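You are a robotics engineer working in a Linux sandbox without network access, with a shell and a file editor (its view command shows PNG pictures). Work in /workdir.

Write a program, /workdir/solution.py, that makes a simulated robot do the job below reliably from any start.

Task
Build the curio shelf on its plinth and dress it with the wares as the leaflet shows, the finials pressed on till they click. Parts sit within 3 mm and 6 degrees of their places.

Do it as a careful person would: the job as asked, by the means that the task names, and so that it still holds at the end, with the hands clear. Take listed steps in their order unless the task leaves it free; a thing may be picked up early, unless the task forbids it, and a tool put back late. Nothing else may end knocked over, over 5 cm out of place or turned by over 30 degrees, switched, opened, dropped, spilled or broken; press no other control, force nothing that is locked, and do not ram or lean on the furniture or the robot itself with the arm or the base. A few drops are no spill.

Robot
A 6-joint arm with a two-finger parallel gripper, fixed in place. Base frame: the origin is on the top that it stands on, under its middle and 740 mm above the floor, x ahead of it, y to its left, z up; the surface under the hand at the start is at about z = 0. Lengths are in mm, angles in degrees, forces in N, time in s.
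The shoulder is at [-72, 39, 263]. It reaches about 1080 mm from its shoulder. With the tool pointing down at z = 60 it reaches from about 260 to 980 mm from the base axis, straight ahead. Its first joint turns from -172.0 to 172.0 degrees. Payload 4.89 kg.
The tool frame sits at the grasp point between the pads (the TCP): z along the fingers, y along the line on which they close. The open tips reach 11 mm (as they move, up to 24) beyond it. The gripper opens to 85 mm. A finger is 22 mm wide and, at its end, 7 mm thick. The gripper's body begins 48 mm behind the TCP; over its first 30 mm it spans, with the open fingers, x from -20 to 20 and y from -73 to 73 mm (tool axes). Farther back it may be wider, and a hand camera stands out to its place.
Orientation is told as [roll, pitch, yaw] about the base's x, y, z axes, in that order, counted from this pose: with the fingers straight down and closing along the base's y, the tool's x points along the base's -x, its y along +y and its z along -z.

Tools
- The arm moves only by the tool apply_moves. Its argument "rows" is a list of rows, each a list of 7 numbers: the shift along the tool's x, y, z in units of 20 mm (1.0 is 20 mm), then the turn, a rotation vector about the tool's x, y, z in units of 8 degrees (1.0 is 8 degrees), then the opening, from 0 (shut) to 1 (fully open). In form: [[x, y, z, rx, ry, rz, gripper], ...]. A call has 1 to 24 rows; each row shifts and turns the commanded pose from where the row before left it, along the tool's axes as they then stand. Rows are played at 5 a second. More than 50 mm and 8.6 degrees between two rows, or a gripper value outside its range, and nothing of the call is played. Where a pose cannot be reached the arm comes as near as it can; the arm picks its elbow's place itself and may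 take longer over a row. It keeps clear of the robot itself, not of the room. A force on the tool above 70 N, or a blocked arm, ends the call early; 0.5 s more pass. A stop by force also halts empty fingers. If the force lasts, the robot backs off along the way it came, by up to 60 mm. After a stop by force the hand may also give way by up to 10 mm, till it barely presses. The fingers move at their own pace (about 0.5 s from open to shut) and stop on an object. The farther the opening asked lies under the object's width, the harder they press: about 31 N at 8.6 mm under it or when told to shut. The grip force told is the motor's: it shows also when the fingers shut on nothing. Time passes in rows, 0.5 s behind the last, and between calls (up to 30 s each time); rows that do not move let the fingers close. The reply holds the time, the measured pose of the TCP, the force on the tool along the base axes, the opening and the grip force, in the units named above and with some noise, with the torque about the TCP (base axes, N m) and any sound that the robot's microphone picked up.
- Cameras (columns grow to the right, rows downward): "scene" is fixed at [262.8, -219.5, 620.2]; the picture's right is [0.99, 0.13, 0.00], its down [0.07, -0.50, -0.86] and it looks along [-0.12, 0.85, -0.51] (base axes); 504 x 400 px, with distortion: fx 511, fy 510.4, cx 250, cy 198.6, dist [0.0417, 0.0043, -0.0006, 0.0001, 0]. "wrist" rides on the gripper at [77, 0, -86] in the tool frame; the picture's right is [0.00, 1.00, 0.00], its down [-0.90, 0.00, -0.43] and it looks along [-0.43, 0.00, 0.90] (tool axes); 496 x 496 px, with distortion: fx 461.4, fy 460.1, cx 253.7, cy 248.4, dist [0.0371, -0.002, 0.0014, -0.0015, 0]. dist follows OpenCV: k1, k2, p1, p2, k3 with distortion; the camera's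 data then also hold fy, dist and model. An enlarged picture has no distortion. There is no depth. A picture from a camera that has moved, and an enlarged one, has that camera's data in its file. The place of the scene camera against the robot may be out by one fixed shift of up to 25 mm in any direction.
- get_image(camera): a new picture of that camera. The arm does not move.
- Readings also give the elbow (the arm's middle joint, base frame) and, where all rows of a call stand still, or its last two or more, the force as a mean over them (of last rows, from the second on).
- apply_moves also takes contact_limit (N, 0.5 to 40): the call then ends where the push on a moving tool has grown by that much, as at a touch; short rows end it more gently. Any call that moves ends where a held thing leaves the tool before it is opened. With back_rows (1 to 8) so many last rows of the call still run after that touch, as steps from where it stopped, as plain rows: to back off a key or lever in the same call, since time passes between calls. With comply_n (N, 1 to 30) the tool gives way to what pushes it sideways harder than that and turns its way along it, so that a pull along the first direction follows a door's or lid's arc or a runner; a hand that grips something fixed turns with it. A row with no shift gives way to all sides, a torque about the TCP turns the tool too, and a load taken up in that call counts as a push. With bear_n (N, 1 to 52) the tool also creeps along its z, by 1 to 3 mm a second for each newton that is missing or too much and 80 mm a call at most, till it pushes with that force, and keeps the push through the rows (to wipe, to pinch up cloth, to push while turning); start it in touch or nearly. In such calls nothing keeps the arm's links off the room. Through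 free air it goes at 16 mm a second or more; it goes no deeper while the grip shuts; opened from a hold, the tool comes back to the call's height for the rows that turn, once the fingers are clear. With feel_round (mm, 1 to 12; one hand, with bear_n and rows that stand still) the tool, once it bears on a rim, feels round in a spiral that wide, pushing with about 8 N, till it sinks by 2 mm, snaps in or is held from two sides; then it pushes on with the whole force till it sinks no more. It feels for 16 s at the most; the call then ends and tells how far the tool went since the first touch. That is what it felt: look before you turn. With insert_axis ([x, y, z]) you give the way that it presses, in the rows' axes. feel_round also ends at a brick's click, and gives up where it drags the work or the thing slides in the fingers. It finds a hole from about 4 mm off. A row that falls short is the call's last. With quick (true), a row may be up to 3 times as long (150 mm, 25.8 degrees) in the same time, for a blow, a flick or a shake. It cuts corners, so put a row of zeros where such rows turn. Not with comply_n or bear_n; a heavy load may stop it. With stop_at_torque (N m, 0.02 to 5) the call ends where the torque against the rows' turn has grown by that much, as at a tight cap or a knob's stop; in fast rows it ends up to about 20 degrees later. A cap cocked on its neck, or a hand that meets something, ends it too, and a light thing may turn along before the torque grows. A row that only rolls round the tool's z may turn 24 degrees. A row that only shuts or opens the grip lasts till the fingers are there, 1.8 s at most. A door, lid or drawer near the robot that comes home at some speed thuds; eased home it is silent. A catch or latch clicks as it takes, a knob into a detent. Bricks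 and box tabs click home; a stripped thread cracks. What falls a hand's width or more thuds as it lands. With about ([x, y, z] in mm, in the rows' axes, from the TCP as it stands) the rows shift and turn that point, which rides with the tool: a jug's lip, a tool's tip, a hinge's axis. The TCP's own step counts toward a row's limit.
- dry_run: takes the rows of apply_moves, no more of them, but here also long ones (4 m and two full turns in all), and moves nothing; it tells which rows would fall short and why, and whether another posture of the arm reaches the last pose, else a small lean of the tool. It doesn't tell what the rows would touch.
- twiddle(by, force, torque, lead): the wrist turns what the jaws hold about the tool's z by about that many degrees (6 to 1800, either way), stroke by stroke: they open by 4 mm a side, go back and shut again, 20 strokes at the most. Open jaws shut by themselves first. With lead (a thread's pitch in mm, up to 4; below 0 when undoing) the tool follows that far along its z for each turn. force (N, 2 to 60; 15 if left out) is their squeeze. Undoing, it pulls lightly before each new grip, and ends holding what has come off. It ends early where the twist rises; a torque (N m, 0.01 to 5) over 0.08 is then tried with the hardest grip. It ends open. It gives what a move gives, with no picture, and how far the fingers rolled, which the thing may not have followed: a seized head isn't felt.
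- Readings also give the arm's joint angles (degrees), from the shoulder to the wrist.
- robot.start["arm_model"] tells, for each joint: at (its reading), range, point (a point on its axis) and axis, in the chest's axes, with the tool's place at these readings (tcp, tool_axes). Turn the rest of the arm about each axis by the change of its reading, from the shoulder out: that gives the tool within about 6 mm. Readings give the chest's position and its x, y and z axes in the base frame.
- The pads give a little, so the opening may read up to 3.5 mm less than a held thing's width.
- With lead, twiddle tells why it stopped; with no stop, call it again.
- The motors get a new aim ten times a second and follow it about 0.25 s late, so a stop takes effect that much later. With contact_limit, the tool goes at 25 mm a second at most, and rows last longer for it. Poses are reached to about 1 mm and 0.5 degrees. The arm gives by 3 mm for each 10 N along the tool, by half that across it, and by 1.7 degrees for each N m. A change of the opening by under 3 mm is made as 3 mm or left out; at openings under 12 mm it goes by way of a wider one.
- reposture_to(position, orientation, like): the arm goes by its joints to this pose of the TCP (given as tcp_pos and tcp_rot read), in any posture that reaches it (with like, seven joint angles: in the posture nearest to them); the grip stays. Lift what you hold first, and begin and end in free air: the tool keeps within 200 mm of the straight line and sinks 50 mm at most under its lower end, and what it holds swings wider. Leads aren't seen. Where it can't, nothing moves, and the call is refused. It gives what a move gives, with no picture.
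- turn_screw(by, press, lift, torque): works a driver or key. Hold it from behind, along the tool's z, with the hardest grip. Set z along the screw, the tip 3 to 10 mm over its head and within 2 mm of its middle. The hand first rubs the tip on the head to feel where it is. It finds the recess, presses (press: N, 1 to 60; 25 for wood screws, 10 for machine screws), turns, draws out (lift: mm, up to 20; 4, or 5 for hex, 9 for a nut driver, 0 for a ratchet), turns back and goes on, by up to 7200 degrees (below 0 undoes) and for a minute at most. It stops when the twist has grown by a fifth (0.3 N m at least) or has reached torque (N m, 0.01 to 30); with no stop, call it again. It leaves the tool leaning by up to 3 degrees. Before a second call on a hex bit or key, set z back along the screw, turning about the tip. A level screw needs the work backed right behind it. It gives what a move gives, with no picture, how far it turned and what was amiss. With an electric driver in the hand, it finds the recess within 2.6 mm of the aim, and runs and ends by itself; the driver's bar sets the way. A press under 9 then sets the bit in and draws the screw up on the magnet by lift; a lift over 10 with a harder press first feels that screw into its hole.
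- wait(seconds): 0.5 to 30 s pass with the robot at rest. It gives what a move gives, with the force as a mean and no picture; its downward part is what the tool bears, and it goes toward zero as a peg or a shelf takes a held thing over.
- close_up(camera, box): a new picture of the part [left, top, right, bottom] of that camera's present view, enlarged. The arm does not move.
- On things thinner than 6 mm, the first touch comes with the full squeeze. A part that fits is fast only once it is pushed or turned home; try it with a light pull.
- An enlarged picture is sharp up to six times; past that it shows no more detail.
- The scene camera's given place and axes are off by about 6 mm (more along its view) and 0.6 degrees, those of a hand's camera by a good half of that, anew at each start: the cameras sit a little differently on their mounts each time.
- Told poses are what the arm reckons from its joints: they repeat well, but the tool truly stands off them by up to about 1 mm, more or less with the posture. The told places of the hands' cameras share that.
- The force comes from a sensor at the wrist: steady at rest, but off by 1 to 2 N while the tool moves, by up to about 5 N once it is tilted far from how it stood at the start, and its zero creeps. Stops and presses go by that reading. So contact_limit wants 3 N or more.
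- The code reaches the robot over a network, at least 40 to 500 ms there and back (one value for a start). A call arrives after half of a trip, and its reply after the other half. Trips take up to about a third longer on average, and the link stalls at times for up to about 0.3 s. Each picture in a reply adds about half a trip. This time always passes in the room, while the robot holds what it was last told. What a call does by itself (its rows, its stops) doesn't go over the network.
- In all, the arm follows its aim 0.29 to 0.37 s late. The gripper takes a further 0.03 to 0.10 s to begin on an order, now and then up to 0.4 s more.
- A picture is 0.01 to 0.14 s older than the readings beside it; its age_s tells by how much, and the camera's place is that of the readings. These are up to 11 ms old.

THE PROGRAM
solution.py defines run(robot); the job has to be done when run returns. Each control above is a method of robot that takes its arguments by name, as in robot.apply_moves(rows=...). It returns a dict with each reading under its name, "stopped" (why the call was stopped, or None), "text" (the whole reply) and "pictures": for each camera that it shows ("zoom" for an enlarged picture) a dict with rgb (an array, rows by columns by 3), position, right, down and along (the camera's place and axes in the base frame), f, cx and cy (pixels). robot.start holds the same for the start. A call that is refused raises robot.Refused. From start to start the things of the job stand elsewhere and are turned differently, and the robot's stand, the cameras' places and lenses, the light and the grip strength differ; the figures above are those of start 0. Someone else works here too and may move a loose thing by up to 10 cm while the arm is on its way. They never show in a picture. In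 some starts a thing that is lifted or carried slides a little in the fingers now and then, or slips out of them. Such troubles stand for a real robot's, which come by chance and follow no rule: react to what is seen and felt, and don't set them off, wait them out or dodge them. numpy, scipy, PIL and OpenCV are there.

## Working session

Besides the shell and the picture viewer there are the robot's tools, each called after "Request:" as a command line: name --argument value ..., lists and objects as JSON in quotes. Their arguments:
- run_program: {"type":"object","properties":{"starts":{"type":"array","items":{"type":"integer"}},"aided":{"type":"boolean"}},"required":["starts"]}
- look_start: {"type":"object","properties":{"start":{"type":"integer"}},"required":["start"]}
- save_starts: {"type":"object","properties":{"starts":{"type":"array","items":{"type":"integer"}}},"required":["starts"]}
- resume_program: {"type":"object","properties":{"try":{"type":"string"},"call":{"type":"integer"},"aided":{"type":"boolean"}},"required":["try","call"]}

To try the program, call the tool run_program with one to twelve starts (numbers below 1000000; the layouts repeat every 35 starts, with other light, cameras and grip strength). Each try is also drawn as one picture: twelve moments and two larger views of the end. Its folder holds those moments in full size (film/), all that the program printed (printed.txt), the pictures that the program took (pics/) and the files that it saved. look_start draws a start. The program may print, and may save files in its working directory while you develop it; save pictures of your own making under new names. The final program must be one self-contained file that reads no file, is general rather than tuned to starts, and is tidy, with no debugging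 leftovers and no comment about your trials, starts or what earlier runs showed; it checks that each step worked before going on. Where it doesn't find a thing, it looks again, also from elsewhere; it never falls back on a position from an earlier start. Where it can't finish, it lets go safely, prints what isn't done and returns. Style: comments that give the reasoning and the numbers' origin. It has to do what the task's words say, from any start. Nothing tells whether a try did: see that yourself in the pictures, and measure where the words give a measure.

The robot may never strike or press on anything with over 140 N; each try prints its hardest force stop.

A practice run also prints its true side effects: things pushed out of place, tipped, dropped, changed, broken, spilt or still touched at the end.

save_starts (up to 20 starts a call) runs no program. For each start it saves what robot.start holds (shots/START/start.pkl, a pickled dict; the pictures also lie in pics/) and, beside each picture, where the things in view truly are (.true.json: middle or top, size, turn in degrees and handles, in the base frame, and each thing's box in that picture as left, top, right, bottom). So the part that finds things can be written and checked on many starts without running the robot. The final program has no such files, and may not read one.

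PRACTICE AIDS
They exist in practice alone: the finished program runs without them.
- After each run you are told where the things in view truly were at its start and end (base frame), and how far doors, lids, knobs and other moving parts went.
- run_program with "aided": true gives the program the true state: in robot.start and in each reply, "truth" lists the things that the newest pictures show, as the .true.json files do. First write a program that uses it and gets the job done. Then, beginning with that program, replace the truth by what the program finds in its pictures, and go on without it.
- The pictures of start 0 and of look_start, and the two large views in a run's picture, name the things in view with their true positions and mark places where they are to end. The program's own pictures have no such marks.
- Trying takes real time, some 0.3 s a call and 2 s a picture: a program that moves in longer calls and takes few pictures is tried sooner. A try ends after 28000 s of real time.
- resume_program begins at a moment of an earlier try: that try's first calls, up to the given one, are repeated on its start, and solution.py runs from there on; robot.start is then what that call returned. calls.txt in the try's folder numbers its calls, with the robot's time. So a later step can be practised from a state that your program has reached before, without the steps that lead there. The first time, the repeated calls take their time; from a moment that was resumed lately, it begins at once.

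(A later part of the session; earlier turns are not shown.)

View /workdir/runs/003_start1/film.png

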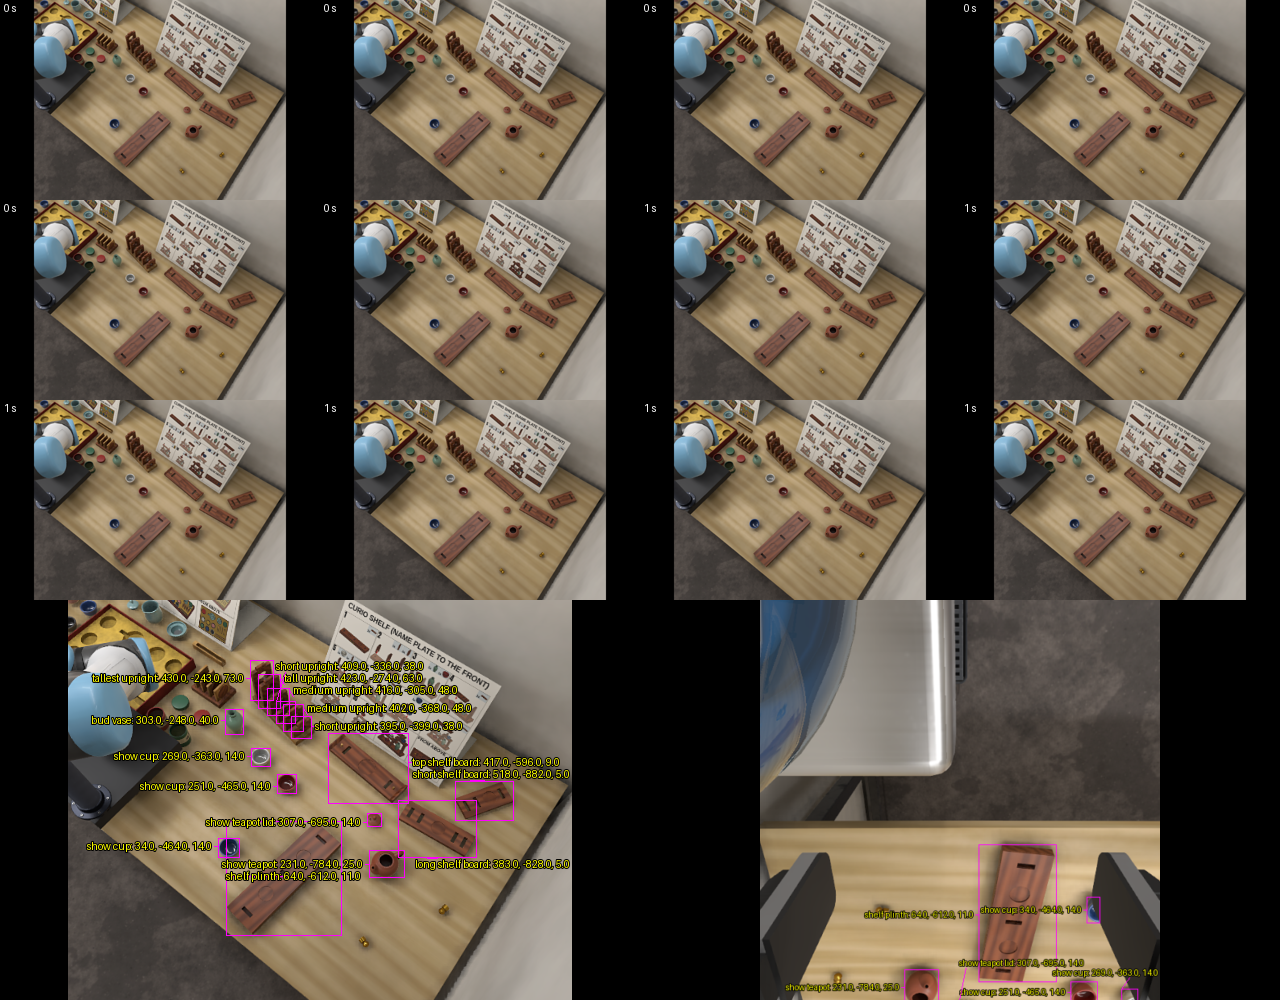

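```bash
cd /workdir; cat > solution.py <<'E'
import numpy as np, cv2
def run(robot):
    robot.close_up(camera='scene',box=[15,5,285,220])
    cs=[(72,92),(122,80),(168,68),(210,56),(90,142),(138,126),(182,112),(224,98),(106,188),(152,170),(196,152),(234,134)]
    for x,y in cs:
        r=robot.close_up(camera='scene',box=[x-42,y-36,x+42,y+31])
E
```

```text
(no output)
```

Request:
run_program --starts '[20]' --aided true

```text
start 20: the program ran to its end; ended at 1 s after 13 calls; force stops 0; side effects: none; picture: runs/004_start20/film.png
truly, at the start (base frame, mm): shelf plinth middle [256.0, 624.0, 11.0], turned 36.0 degrees; medium upright middle [-27.0, 510.0, 48.0], turned 46.0 degrees; medium upright middle [17.0, 556.0, 48.0], turned 46.0 degrees; tallest upright middle [-72.0, 464.0, 73.0], turned 46.0 degrees; short upright middle [39.0, 579.0, 38.0], turned 46.0 degrees; tall upright middle [-49.0, 487.0, 63.0], turned 46.0 degrees; short upright middle [-5.0, 533.0, 38.0], turned 46.0 degrees; long shelf board middle [322.0, 845.0, 5.0], turned 45.0 degrees; short shelf board middle [247.0, 884.0, 5.0], turned 45.0 degrees; top shelf board middle [153.0, 687.0, 9.0], turned 41.0 degrees; show cup middle [283.0, 481.0, 14.0], turned 171.0 degrees; show cup middle [-101.0, 555.0, 14.0], turned 78.0 degrees; show cup middle [225.0, 409.0, 14.0], turned -43.0 degrees; bud vase middle [79.0, 473.0, 40.0], turned -180.0 degrees; show teapot middle [436.0, 837.0, 25.0], turned -138.0 degrees; show teapot lid middle [372.0, 587.0, 14.0], turned 67.0 degrees
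truly, at the end (base frame, mm): shelf plinth middle [256.0, 624.0, 11.0], turned 36.0 degrees; medium upright middle [-27.0, 510.0, 48.0], turned 46.0 degrees; medium upright middle [17.0, 556.0, 48.0], turned 46.0 degrees; tallest upright middle [-72.0, 464.0, 73.0], turned 46.0 degrees; short upright middle [39.0, 579.0, 38.0], turned 46.0 degrees; tall upright middle [-49.0, 487.0, 63.0], turned 46.0 degrees; short upright middle [-5.0, 533.0, 38.0], turned 46.0 degrees; long shelf board middle [322.0, 845.0, 5.0], turned 45.0 degrees; short shelf board middle [247.0, 884.0, 5.0], turned 45.0 degrees; top shelf board middle [153.0, 687.0, 9.0], turned 41.0 degrees; show cup middle [283.0, 481.0, 14.0], turned 171.0 degrees; show cup middle [-101.0, 555.0, 14.0], turned 78.0 degrees; show cup middle [225.0, 409.0, 14.0], turned -43.0 degrees; bud vase middle [79.0, 473.0, 40.0], turned -180.0 degrees; show teapot middle [436.0, 837.0, 25.0], turned -138.0 degrees; show teapot lid middle [372.0, 587.0, 14.0], turned 67.0 degrees
```

```bash
cd /workdir; python3 -c "
import cv2, numpy as np, glob
fs=sorted(glob.glob('runs/004_start20/pics/*zoom.png'))
print([cv2.imread(f).shape for f in fs])
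ims=[cv2.resize(cv2.imread(f),(504,400)) for f in fs[1:]]
cv2.imwrite('v/leaf.png',np.vstack([np.hstack(ims[i*4:i*4+4]) for i in range(3)]))
"
```

```text
[(396, 504, 3), (396, 504, 3), (396, 504, 3), (396, 504, 3), (396, 504, 3), (396, 504, 3), (396, 504, 3), (396, 504, 3), (396, 504, 3), (396, 504, 3), (396, 504, 3), (396, 504, 3), (396, 504, 3)]
```

View /workdir/v/leaf.png

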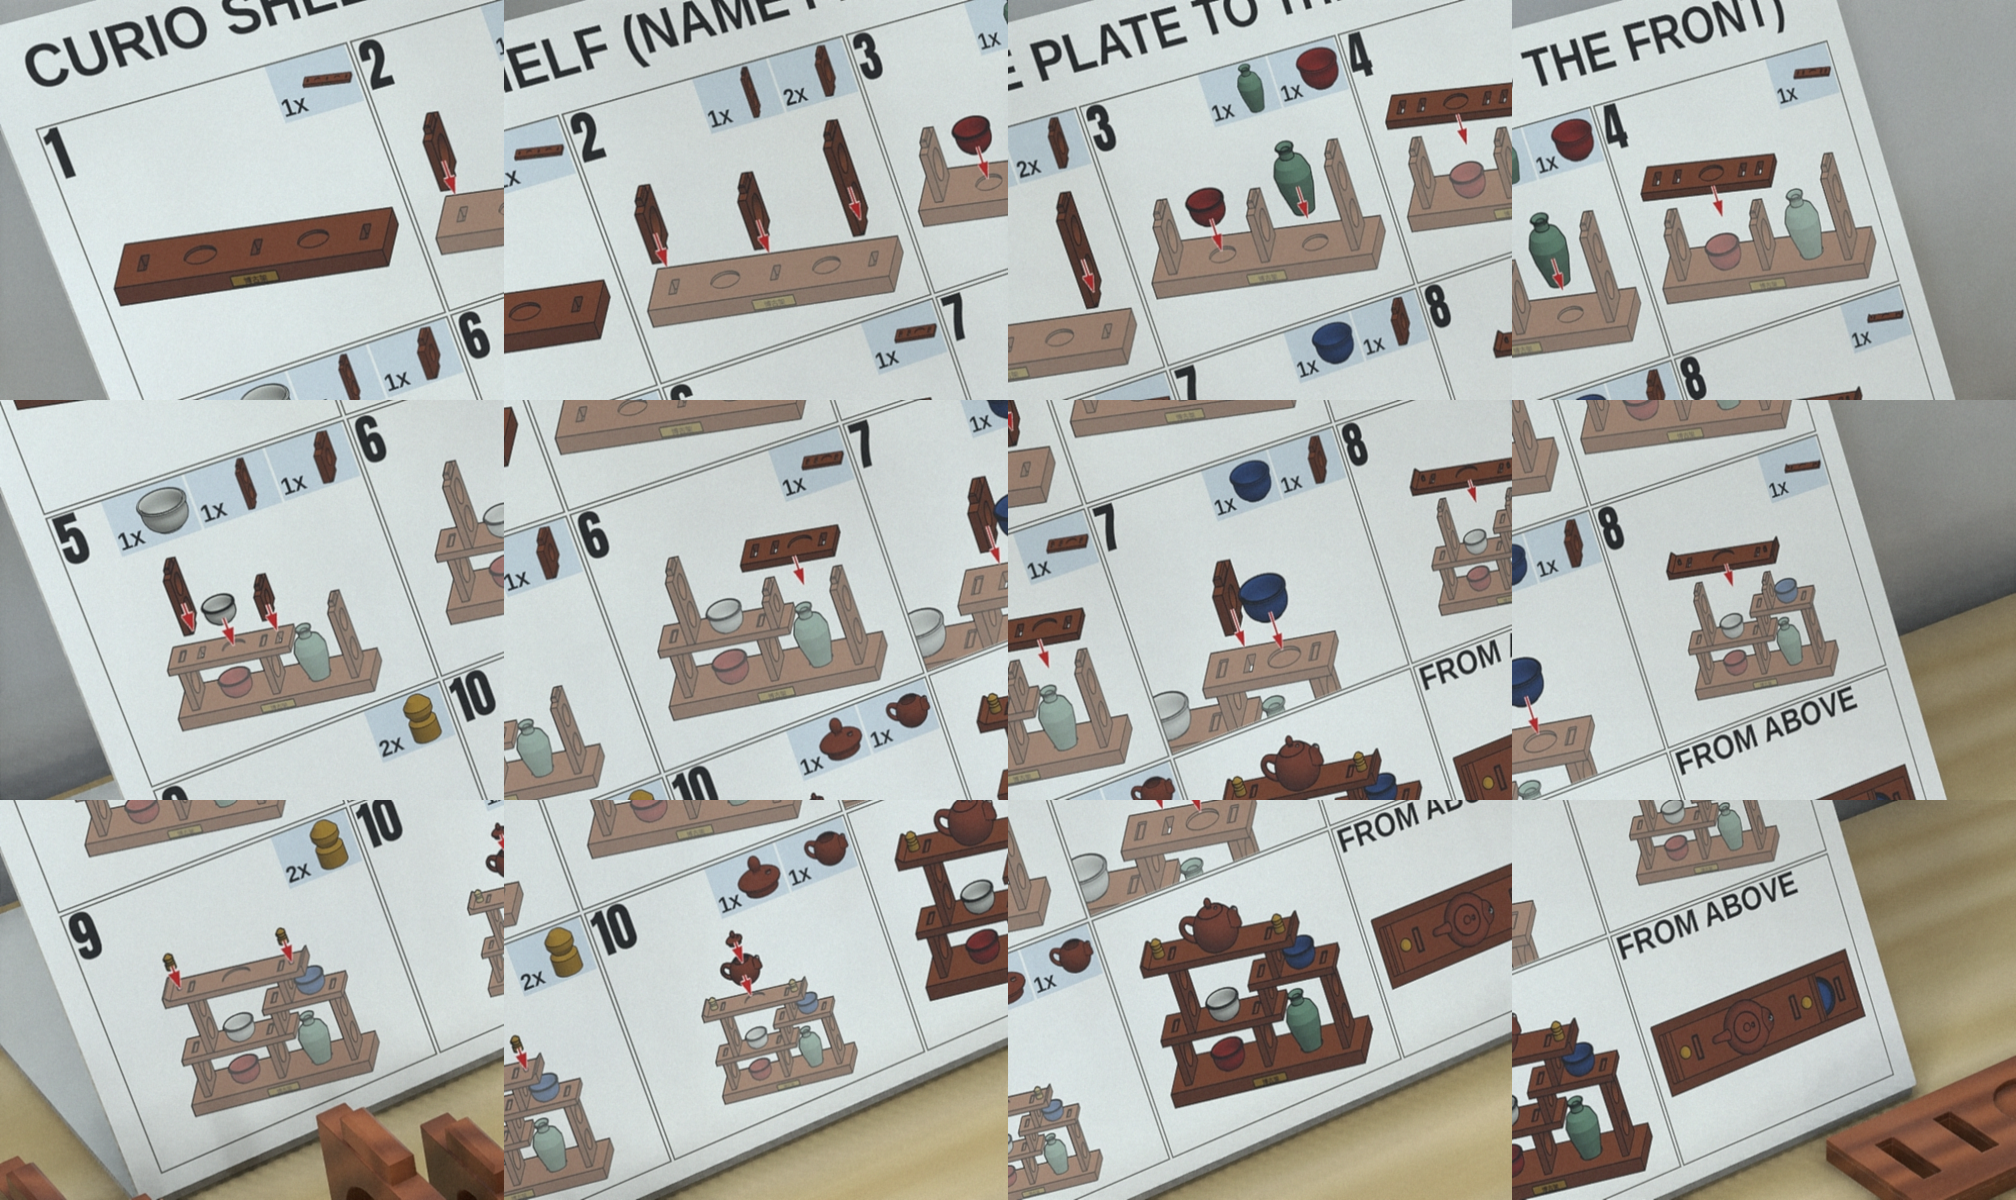

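```bash
cd /workdir; cat > tab2.py <<'E'
import json,pickle,numpy as np
np.set_printoptions(precision=1,suppress=True,linewidth=200)
for s in range(35):
    d=pickle.load(open(f'shots/{s}/start.pkl','rb'))
    T={}
    for c in ('scene','wrist'):
        for t in json.load(open(f'shots/{s}/pics/000_{c}.true.json'))['things']:
            T[(t['name'],tuple(t['centre']))]=t
    def g(n): return [t for (a,b),t in T.items() if a==n]
    def f(n): return ' '.join('(%d,%d,%d)'%(t['centre'][0],t['centre'][1],t['yaw']) for t in g(n))
    m=d['arm_model']; c=d['pictures']['scene']; w=d['pictures']['wrist']
    hit=c['position']-c['along']*c['position'][2]/c['along'][2]
    j0=np.array(d['chest position'])+np.array(m['point'][0])
    far=max(T.values(),key=lambda t:np.hypot(t['centre'][0]-j0[0],t['centre'][1]-j0[1]) if 'leaf' not in t['name'] else 0)
    print(s,j0,np.round(d['joint angles']).astype(int),'cam',c['position'].astype(int),'hit',hit[:2].astype(int),'f',w['f'],'far',far['name'][:11],int(np.hypot(far['centre'][0]-j0[0],far['centre'][1]-j0[1])),'leaf',f('curio shelf leaflet'),'fin',f('brass finial'))
for s in range(35):
    for c in ('scene','wrist'):
        for t in json.load(open(f'shots/{s}/pics/000_{c}.true.json'))['things']:
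            if 'finial' in t['name'] and s<12: print(t)
E
python3 tab2.py
```

```text
0 [ 59.8   0.  263. ] [ 74  -1   0 110 110  90  74] cam [ 262 -219  620] hit [122 826] f 461.4 far long shelf  928 leaf  fin 
1 [ 59.8  -0.1 263. ] [-129   50    0   19   69   90 -130] cam [-164 -888 1171] hit [ 270 -557] f 461.4 far short shelf 993 leaf  fin 
2 [ 60.   -0.1 263.1] [-70  14   0  93 108  90 -70] cam [ -51 -660 1033] hit [ 200 -609] f 461.4 far show teapot 952 leaf  fin 
3 [ 60.   -0.1 263. ] [ 13  -2   0 120 117  90  13] cam [-772 -168 1312] hit [ 623 -169] f 461.4 far short shelf 873 leaf  fin 
4 [ 59.9   0.1 263. ] [-74  -9   0 118 109  90 -74] cam [  40 -791  989] hit [ 257 -534] f 461.4 far show teapot 892 leaf  fin 
5 [ 60.   0. 263.] [ 12   2   0 107 109  90  12] cam [  94 -113  917] hit [ 655 -195] f 461.4 far show teapot 921 leaf  fin 
6 [ 60.1   0.  263. ] [-122   48    0   24   71   90 -122] cam [ 61  -4 971] hit [ 377 -682] f 461.4 far brass finia 982 leaf  fin (169,-976,158)
7 [ 59.9   0.  263. ] [-60  10   0  95 104  90 -61] cam [ -84 -115  888] hit [ 343 -562] f 461.4 far short shelf 1005 leaf  fin (202,-902,-152)
8 [ 59.9  -0.2 263. ] [ 69  -4   0 123 119  90  69] cam [503 611 977] hit [194 578] f 461.4 far long shelf  915 leaf  fin 
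9 [ 59.9  -0.1 262.9] [-100    5    0  106  111   90 -100] cam [-39 116 656] hit [ 305 -683] f 461.4 far long shelf  999 leaf  fin (281,-855,-91)
10 [ 60.   -0.1 262.8] [ 30   6   0 111 118  90  30] cam [ 168  277 1010] hit [285 582] f 461.4 far long shelf  900 leaf  fin 
11 [ 60.    0.  263.2] [-62  18   0  99 116  90 -62] cam [-93  50 779] hit [ 403 -656] f 461.4 far short shelf 987 leaf  fin 
12 [ 60.    0.  263.1] [-112    1    0  104  105   90 -112] cam [ 214 -643  695] hit [  82 -480] f 461.4 far short shelf 972 leaf  fin 
13 [ 60.1   0.  263.1] [-97  -2   0 116 114  90 -97] cam [  6  88 642] hit [ 202 -664] f 461.4 far short shelf 935 leaf  fin 
14 [ 60.1   0.1 263. ] [-84  18   0  92 111  90 -84] cam [-342  235 1012] hit [ 262 -652] f 461.4 far short shelf 954 leaf  fin 
15 [ 60.1   0.1 262.8] [-20   1   0 106 106  90 -20] cam [ 406 -630  701] hit [601 -23] f 461.4 far show teapot 817 leaf  fin 
16 [ 60.2  -0.2 263. ] [-44   8   0 110 119  90 -44] cam [-141   78  685] hit [ 367 -661] f 461.4 far short shelf 922 leaf  fin 
17 [ 60.    0.2 263.2] [-50   3   0 104 107  90 -50] cam [-429  375 1280] hit [ 373 -670] f 461.4 far long shelf  923 leaf  fin 
18 [ 60.2  -0.1 263. ] [-59   7   0 110 118  90 -59] cam [-44 146 729] hit [ 330 -629] f 461.4 far show teapot 975 leaf  fin 
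19 [ 60.   -0.1 263.1] [ 62   9   0 104 113  90  62] cam [559 497 996] hit [156 640] f 461.4 far short shelf 1001 leaf  fin (201,431,-160) (307,512,-55)
20 [ 60.2  -0.1 263.1] [ 23  -4   0 108 104  90  23] cam [ 278 -134  668] hit [185 731] f 461.4 far show teapot 917 leaf  fin 
21 [ 59.8  -0.1 262.9] [ -1  -5   0 112 107  90  -1] cam [ 132 -377 1056] hit [ 563 -155] f 461.4 far short shelf 888 leaf  fin 
22 [ 59.9  -0.1 262.9] [-67 -14   0 118 104  90 -67] cam [-126   37  582] hit [ 480 -647] f 461.4 far show teapot 908 leaf  fin 
23 [ 60.1   0.1 262.9] [-39   6   0 114 121  90 -39] cam [ 236 -490  534] hit [ 597 -272] f 461.4 far short shelf 860 leaf  fin 
24 [ 60.1   0.  262.9] [-103   -2    0  109  107   90 -103] cam [-215 -811 1369] hit [ 320 -481] f 461.4 far short shelf 908 leaf  fin 
25 [ 60.1  -0.1 262.7] [ 14  -7   0 124 118  90  14] cam [ 259 -226 1040] hit [619 -47] f 461.4 far short shelf 907 leaf  fin 
26 [ 60.    0.1 262.9] [-10  -2   0 119 117  90 -10] cam [ 458 -385 1058] hit [ 667 -275] f 461.4 far short shelf 925 leaf  fin 
27 [ 60.   -0.1 263. ] [-70  -5   0 110 105  90 -70] cam [-92 151 721] hit [ 366 -619] f 461.4 far short shelf 836 leaf  fin (166,-728,-130) (31,-476,16)
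28 [ 59.9   0.1 262.9] [ 56  15   0 100 116  90  56] cam [ 499  560 1042] hit [229 614] f 461.4 far short shelf 1000 leaf  fin (461,699,-88)
29 [ 59.9   0.1 262.9] [-38   1   0 103 104  90 -38] cam [-79 192 646] hit [ 370 -680] f 461.4 far show teapot 977 leaf  fin 
30 [ 59.9  -0.1 263. ] [-35  11   0  94 104  90 -35] cam [ 244 -556 1320] hit [ 542 -172] f 461.4 far long shelf  772 leaf (752,73,-45) fin (691,-382,39) (703,-308,-126)
31 [ 60.1   0.  263. ] [-81  -5   0 112 108  90 -81] cam [ 610 -505 1032] hit [ 548 -142] f 461.4 far show teapot 826 leaf  fin 
32 [ 60.    0.1 263. ] [-60   3   0 102 106  90 -60] cam [-239  268  888] hit [ 275 -696] f 461.4 far show teapot 936 leaf  fin 
33 [ 60.   -0.2 263.3] [-36   0   0 115 116  90 -36] cam [  58 -288 1355] hit [ 538 -125] f 461.4 far long shelf  780 leaf  fin 
34 [ 60.1   0.  263.1] [-100   10    0  102  112   90 -100] cam [-148   45  628] hit [ 472 -592] f 461.4 far show teapot 875 leaf  fin 
{'name': 'brass finial', 'centre': [169.0, -976.0, 8.0], 'size': [15.0, 15.0, 23.0], 'yaw': 158.0, 'tilt': 90, 'foot_top_z': [0.0, 15.0], 'box': [367, 131, 377, 139]}
{'name': 'brass finial', 'centre': [169.0, -976.0, 8.0], 'size': [15.0, 15.0, 23.0], 'yaw': 158.0, 'tilt': 90, 'foot_top_z': [0.0, 15.0]}
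{'name': 'brass finial', 'centre': [202.0, -902.0, 8.0], 'size': [15.0, 15.0, 23.0], 'yaw': -152.0, 'tilt': 90, 'foot_top_z': [0.0, 15.0], 'box': [406, 124, 417, 132]}
{'name': 'brass finial', 'centre': [202.0, -902.0, 8.0], 'size': [15.0, 15.0, 23.0], 'yaw': -152.0, 'tilt': 90, 'foot_top_z': [0.0, 15.0]}
{'name': 'brass finial', 'centre': [281.0, -855.0, 8.0], 'size': [15.0, 15.0, 23.0], 'yaw': -91.0, 'tilt': 90, 'foot_top_z': [0.0, 15.0], 'box': [282, 157, 289, 165]}
{'name': 'brass finial', 'centre': [281.0, -855.0, 8.0], 'size': [15.0, 15.0, 23.0], 'yaw': -91.0, 'tilt': 90, 'foot_top_z': [0.0, 15.0]}
```

```bash
mkdir -p /workdir/dev; cd /workdir/dev; cat > lib0.py <<'E'
import numpy as np, cv2, pickle, os, time
from scipy.spatial.transform import Rotation as Rot
np.set_printoptions(precision=2,suppress=True,linewidth=200)
DOWN=np.diag([-1.,1.,-1.])
def Rz(a): return Rot.from_euler('z',a,degrees=True).as_matrix()
def Ry(a): return Rot.from_euler('y',a,degrees=True).as_matrix()
def Rx(a): return Rot.from_euler('x',a,degrees=True).as_matrix()
def pose_of(r): return np.array(r['tcp_pos'],float), Rot.from_euler('xyz',r['tcp_rot'],degrees=True).as_matrix()@DOWN
def tool(yaw,tilt=0): return Rz(yaw)@Ry(tilt)@DOWN
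class Arm:
    def __init__(s,robot):
        s.robot=robot; s.r=robot.start; s.p,s.R=pose_of(s.r); s.g=1.0; s.log=[]
    def rows(s,p,R,g,step=40,turn=8):
        rv=Rot.from_matrix(s.R.T@R).as_rotvec(degrees=True)
        n=int(max(1,np.ceil(np.linalg.norm(p-s.p)/step),np.ceil(np.linalg.norm(rv)/turn)))
        out=[];Rc=s.R
        for i in range(n):
            out.append([*(Rc.T@(p-s.p)/n/20),*(rv/n/8),g]); Rc=Rc@Rot.from_rotvec(rv/n,degrees=True).as_matrix()
        return [[float(x) for x in r] for r in out]
    def go(s,p=None,R=None,g=None,step=40,turn=8,**kw):
        p=s.p if p is None else np.array(p,float); R=s.R if R is None else R; g=s.g if g is None else g
        rows=s.rows(p,R,g,step,turn)
        for i in range(0,len(rows),24):
            s.r=s.robot.apply_moves(rows=rows[i:i+24],**kw)
            if s.r['stopped']: break
        s.g=g
        pm,Rm=pose_of(s.r)
        print('go',p,'err',pm-p,Rot.from_matrix(Rm@R.T).as_rotvec(degrees=True),'F',s.r['ft_force'],'gap',s.r['finger_gap'],s.r['grasp_force'],'t',s.r['t'],s.r['stopped'])
        if s.r['stopped']: s.p,s.R=pm,Rm; print(s.r['text'])
        else: s.p,s.R=p,R
        return s.r
    def shot(s,name,box=None):
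        r=s.robot.get_image(camera='wrist') if box is None else s.robot.close_up(camera='wrist',box=box)
        pic=r['pictures']['wrist' if box is None else 'zoom']
        s.log.append((name,pic,{k:v for k,v in s.r.items() if k!='pictures'},r.get('truth')))
        pickle.dump(s.log,open('log.pkl','wb'))
        return r
    def look(s,pt,yaw,dist,tilt=0):
        R=tool(yaw,tilt); cam=np.array([77,0,-86.]); al=np.array([-.43,0,.903])
        return s.go(np.array(pt)-R@(cam+al*dist),R)
E
cat > e1.py <<'E'
def run(robot):
    print(os.getcwd())
    a=Arm(robot)
    T=robot.start['truth']
    def g(n): return [t for t in T if t['name']==n][0]
    pl=g('shelf plinth')
    r=a.go(a.p+[0,0,-10]); print(r['text']); print(r.keys(), r['pictures'].keys())
    a.go(); a.go(a.p+[0.3,0,0]); a.go(a.p+[0.3,0,0]);a.go(a.p+[0.3,0,0]);a.go(a.p+[-0.3,0,0]);a.go(a.p+[-0.3,0,0]);a.go(a.p+[-0.3,0,0])
    a.look(pl['centre'],pl['yaw']+90,340,25); r=a.shot('plinth'); print(r['text'],r.keys())
    a.shot('pl1',[20,120,268,368]); a.shot('pl2',[228,120,476,368])
    a.look(pl['centre'],pl['yaw']+90,340,-10); a.shot('plinthfront',[80,80,416,416])
    for n in ['top shelf board','short shelf board','long shelf board']:
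        t=g(n); a.look(t['centre'],pl['yaw']+90,330,20); a.shot(n,[68,68,428,428])
    for n in ['show teapot','show teapot lid','bud vase']:
        t=g(n); a.look(t['centre'],pl['yaw']+20,300,10); a.shot(n,[168,168,328,328])
    t=g('medium upright'); a.look(t['centre'],t['yaw']+90,330,-20); a.shot('rack',[68,68,428,428])
    a.look(t['centre'],t['yaw']+90,330,25); a.shot('racktop',[68,68,428,428])
    a.look(t['centre'],t['yaw']+180-20,330,-25); a.shot('rackface',[68,68,428,428])
E
cat lib0.py e1.py > ../solution.py
```

```text
(no output)
```

Request:
run_program --starts '[20]' --aided true

```text
start 20: the program ran to its end; ended at 35 s after 32 calls; force stops 0; side effects: none; picture: runs/005_start20/film.png
truly, at the start (base frame, mm): shelf plinth middle [256.0, 624.0, 11.0], turned 36.0 degrees; medium upright middle [-27.0, 510.0, 48.0], turned 46.0 degrees; medium upright middle [17.0, 556.0, 48.0], turned 46.0 degrees; tallest upright middle [-72.0, 464.0, 73.0], turned 46.0 degrees; short upright middle [39.0, 579.0, 38.0], turned 46.0 degrees; tall upright middle [-49.0, 487.0, 63.0], turned 46.0 degrees; short upright middle [-5.0, 533.0, 38.0], turned 46.0 degrees; long shelf board middle [322.0, 845.0, 5.0], turned 45.0 degrees; short shelf board middle [247.0, 884.0, 5.0], turned 45.0 degrees; top shelf board middle [153.0, 687.0, 9.0], turned 41.0 degrees; show cup middle [283.0, 481.0, 14.0], turned 171.0 degrees; show cup middle [-101.0, 555.0, 14.0], turned 78.0 degrees; show cup middle [225.0, 409.0, 14.0], turned -43.0 degrees; bud vase middle [79.0, 473.0, 40.0], turned -180.0 degrees; show teapot middle [436.0, 837.0, 25.0], turned -138.0 degrees; show teapot lid middle [372.0, 587.0, 14.0], turned 67.0 degrees
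truly, at the end (base frame, mm): shelf plinth middle [256.0, 624.0, 11.0], turned 36.0 degrees; medium upright middle [-27.0, 510.0, 48.0], turned 46.0 degrees; medium upright middle [17.0, 556.0, 48.0], turned 46.0 degrees; tallest upright middle [-72.0, 464.0, 73.0], turned 46.0 degrees; short upright middle [39.0, 579.0, 38.0], turned 46.0 degrees; tall upright middle [-49.0, 487.0, 63.0], turned 46.0 degrees; short upright middle [-5.0, 533.0, 38.0], turned 46.0 degrees; long shelf board middle [322.0, 845.0, 5.0], turned 45.0 degrees; short shelf board middle [247.0, 884.0, 5.0], turned 45.0 degrees; top shelf board middle [153.0, 687.0, 9.0], turned 41.0 degrees; show cup middle [283.0, 481.0, 14.0], turned 171.0 degrees; show cup middle [-101.0, 555.0, 14.0], turned 78.0 degrees; show cup middle [225.0, 409.0, 14.0], turned -43.0 degrees; bud vase middle [79.0, 473.0, 40.0], turned -180.0 degrees; show teapot middle [436.0, 837.0, 25.0], turned -138.0 degrees; show teapot lid middle [372.0, 587.0, 14.0], turned 67.0 degrees
, 105.7, 89.9, 23.2]
elbow: [34.1, -2.9, 687.0]
joints allow a turn about the tool's z of: [150.0, -190.0]
chest position: [0.2, -0.1, 263.1]
chest axes: [[1.0, 0.0, 0.0], [0.0, 1.0, 0.0], [0.0, 0.0, 1.0]]
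dict_keys(['stopped', 'text', 't', 'tcp_pos', 'tcp_rot', 'ft_force', 'moment', 'finger_gap', 'grasp_force', 'joint angles', 'elbow', "joints allow a turn about the tool's z of", 'chest position', 'chest axes', 'truth', 'pictures']) dict_keys([])
go [422.9 301.7 338.8] err [0.  0.1 0. ] [0. 0. 0.] F [-0.1, -0.1, -0.2] gap 85.0 0.0 t 1.8 None
go [423.2 301.7 338.8] err [-0.3  0.1  0. ] [0. 0. 0.] F [-0.3, 0.1, 0.0] gap 85.0 0.1 t 2.8 None
go [423.5 301.7 338.8] err [-0.6  0.1  0. ] [0. 0. 0.] F [-0.3, -0.1, 0.1] gap 85.0 0.0 t 3.7 None
go [423.8 301.7 338.8] err [0.2 0.1 0. ] [ 0.   0.  -0.1] F [-0.2, 0.1, 0.0] gap 85.0 0.1 t 4.6 None
go [423.5 301.7 338.8] err [0.5 0.1 0. ] [0. 0. 0.] F [-0.1, 0.4, 0.1] gap 85.0 0.0 t 5.5 None
go [423.2 301.7 338.8] err [-0.2  0.  -0.2] [0. 0. 0.] F [-0.3, 0.2, -0.2] gap 85.0 0.1 t 6.4 None
go [422.9 301.7 338.8] err [ 0.1  0.  -0.1] [0. 0. 0.] F [-0.3, 0.0, -0.1] gap 85.0 0.1 t 7.3 None
go [237.96 648.83 240.56] err [0.14 0.07 0.24] [-0.05  0.07 -0.24] F [0.0, 0.0, 0.8] gap 85.0 0.0 t 11.3 None
taken dict_keys(['stopped', 'text', 'taken', 'truth', 'pictures'])
go [318.62 537.82 216.65] err [-0.12  0.58  0.75] [ 0.17 -0.24  0.05] F [-0.4, 0.5, -0.2] gap 85.0 0.1 t 13.2 None
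go [146.23 696.32 230.4 ] err [ 0.97 -0.02  0.8 ] [ 0.27 -0.04 -0.23] F [0.6, 0.1, 0.3] gap 85.0 0.1 t 16.2 None
go [240.23 893.32 226.4 ] err [-30.83 -68.62   2.7 ] [ 0.49  0.01 -0.2 ] F [0.3, -0.3, -0.2] gap 85.0 0.1 t 17.8 None
go [315.23 854.32 226.4 ] err [-31.23 -69.02   2.2 ] [ 0.3   0.1  -0.27] F [0.5, 0.9, -0.1] gap 85.0 0.1 t 19.2 None
go [425.32 821.16 216.12] err [-32.32 -68.36   1.48] [ 0.41  0.08 -0.05] F [-0.2, -0.3, -0.7] gap 85.0 0.0 t 22.8 None
go [361.32 571.16 205.12] err [-32.72 -68.36  -0.02] [ 0.55  0.1  -0.07] F [0.6, -0.1, -0.3] gap 85.0 0.0 t 24.9 None
go [ 68.32 457.16 231.12] err [-32.42 -69.26  -0.02] [ 0.44 -0.06 -0.03] F [0.2, 0.1, -0.5] gap 85.0 0.0 t 27.4 None
go [ 69.03 417.27 225.01] err [-32.93 -51.57   2.59] [-13.67  -1.4  -33.25] F [-0.5, 0.2, -0.3] gap 85.0 0.1 t 29.6 None
go [-49.14 531.38 267.56] err [ 50.64  -0.08 -33.56] [-13.51  -1.34 -33.12] F [0.7, -1.1, 0.7] gap 85.0 0.0 t 31.5 None
go [106.39 575.06 212.7 ] err [  47.01 -104.66  -27.2 ] [-13.44  -1.16 -33.17] F [-1.2, -1.3, -0.5] gap 85.0 0.1 t 34.6 None
```

```bash
cd /workdir; head -20 runs/005_start20/printed.txt; cat runs/005_start20/calls.txt | head -14; ls runs/005_start20 runs/005_start20/pics | head -50; cat > dev/mont.py <<'E'
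import sys,cv2,numpy as np
def mont(fs,out,cols=4,size=496,labels=True):
    ims=[]
    for f in fs:
        im=cv2.imread(f) if isinstance(f,str) else f
        h,w=im.shape[:2]; s=size/max(h,w)
        im=cv2.resize(im,None,fx=s,fy=s,interpolation=cv2.INTER_AREA if s<1 else cv2.INTER_CUBIC)
        c=np.zeros((size,size,3),np.uint8); c[:im.shape[0],:im.shape[1]]=im[:size,:size]
        if labels and isinstance(f,str): cv2.putText(c,f.split('/')[-1][:-4],(3,14),0,0.5,(0,255,255),1)
        ims.append(c)
    while len(ims)%cols: ims.append(np.zeros((size,size,3),np.uint8))
    cv2.imwrite(out,np.vstack([np.hstack(ims[i:i+cols]) for i in range(0,len(ims),cols)]))
if __name__=='__main__':
    mont(sys.argv[4:],sys.argv[1],int(sys.argv[2]),int(sys.argv[3]))
E
python3 dev/mont.py v/a.png 4 496 $(ls runs/005_start20/pics/*.png | tail -n +3 | head -12)
```

```text
/workdir/runs/005_start20
go [422.9 301.7 338.8] err [-0.1  0.1  0. ] [-0.   0.1  0. ] F [0.1, 0.1, 0.1] gap 85.0 0.1 t 0.9 None
t: 0.9
tcp_pos: [422.8, 301.8, 338.8]
tcp_rot: [0.0, 0.1, 0.1]
ft_force: [0.1, 0.1, 0.1]
moment: [-0.04, 0.03, 0.01]
finger_gap: 85.0
grasp_force: 0.1
joint angles: [23.2, -3.3, 0.0, 109.1, 105.7, 89.9, 23.2]
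elbow: [34.1, -2.9, 687.0]
joints allow a turn about the tool's z of: [150.0, -190.0]
chest position: [0.2, -0.1, 263.1]
chest axes: [[1.0, 0.0, 0.0], [0.0, 1.0, 0.0], [0.0, 0.0, 1.0]]
dict_keys(['stopped', 'text', 't', 'tcp_pos', 'tcp_rot', 'ft_force', 'moment', 'finger_gap', 'grasp_force', 'joint angles', 'elbow', "joints allow a turn about the tool's z of", 'chest position', 'chest axes', 'truth', 'pictures']) dict_keys([])
go [422.9 301.7 338.8] err [0.  0.1 0. ] [0. 0. 0.] F [-0.1, -0.1, -0.2] gap 85.0 0.0 t 1.8 None
go [423.2 301.7 338.8] err [-0.3  0.1  0. ] [0. 0. 0.] F [-0.3, 0.1, 0.0] gap 85.0 0.1 t 2.8 None
go [423.5 301.7 338.8] err [-0.6  0.1  0. ] [0. 0. 0.] F [-0.3, -0.1, 0.1] gap 85.0 0.0 t 3.7 None
go [423.8 301.7 338.8] err [0.2 0.1 0. ] [ 0.   0.  -0.1] F [-0.2, 0.1, 0.0] gap 85.0 0.1 t 4.6 None
go [423.5 301.7 338.8] err [0.5 0.1 0. ] [0. 0. 0.] F [-0.1, 0.4, 0.1] gap 85.0 0.0 t 5.5 None
1 0.9 s apply_moves
2 1.8 s apply_moves
3 2.8 s apply_moves
4 3.7 s apply_moves
5 4.6 s apply_moves
6 5.5 s apply_moves
7 6.4 s apply_moves
8 7.3 s apply_moves
9 11.3 s apply_moves
10 11.3 s get_image
11 11.4 s close_up
12 11.5 s close_up
13 13.2 s apply_moves
14 13.3 s close_up
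runs/005_start20:
calls.txt
film
film.png
log.pkl
pics
printed.txt
solution.py

runs/005_start20/pics:
000_scene.json
000_scene.png
000_wrist.json
000_wrist.png
012_wrist.json
012_wrist.png
013_zoom.json
013_zoom.png
014_zoom.json
014_zoom.png
016_zoom.json
016_zoom.png
018_zoom.json
018_zoom.png
021_zoom.json
021_zoom.png
023_zoom.json
023_zoom.png
025_zoom.json
025_zoom.png
028_zoom.json
028_zoom.png
030_zoom.json
030_zoom.png
032_zoom.json
032_zoom.png
035_zoom.json
035_zoom.png
037_zoom.json
037_zoom.png
```

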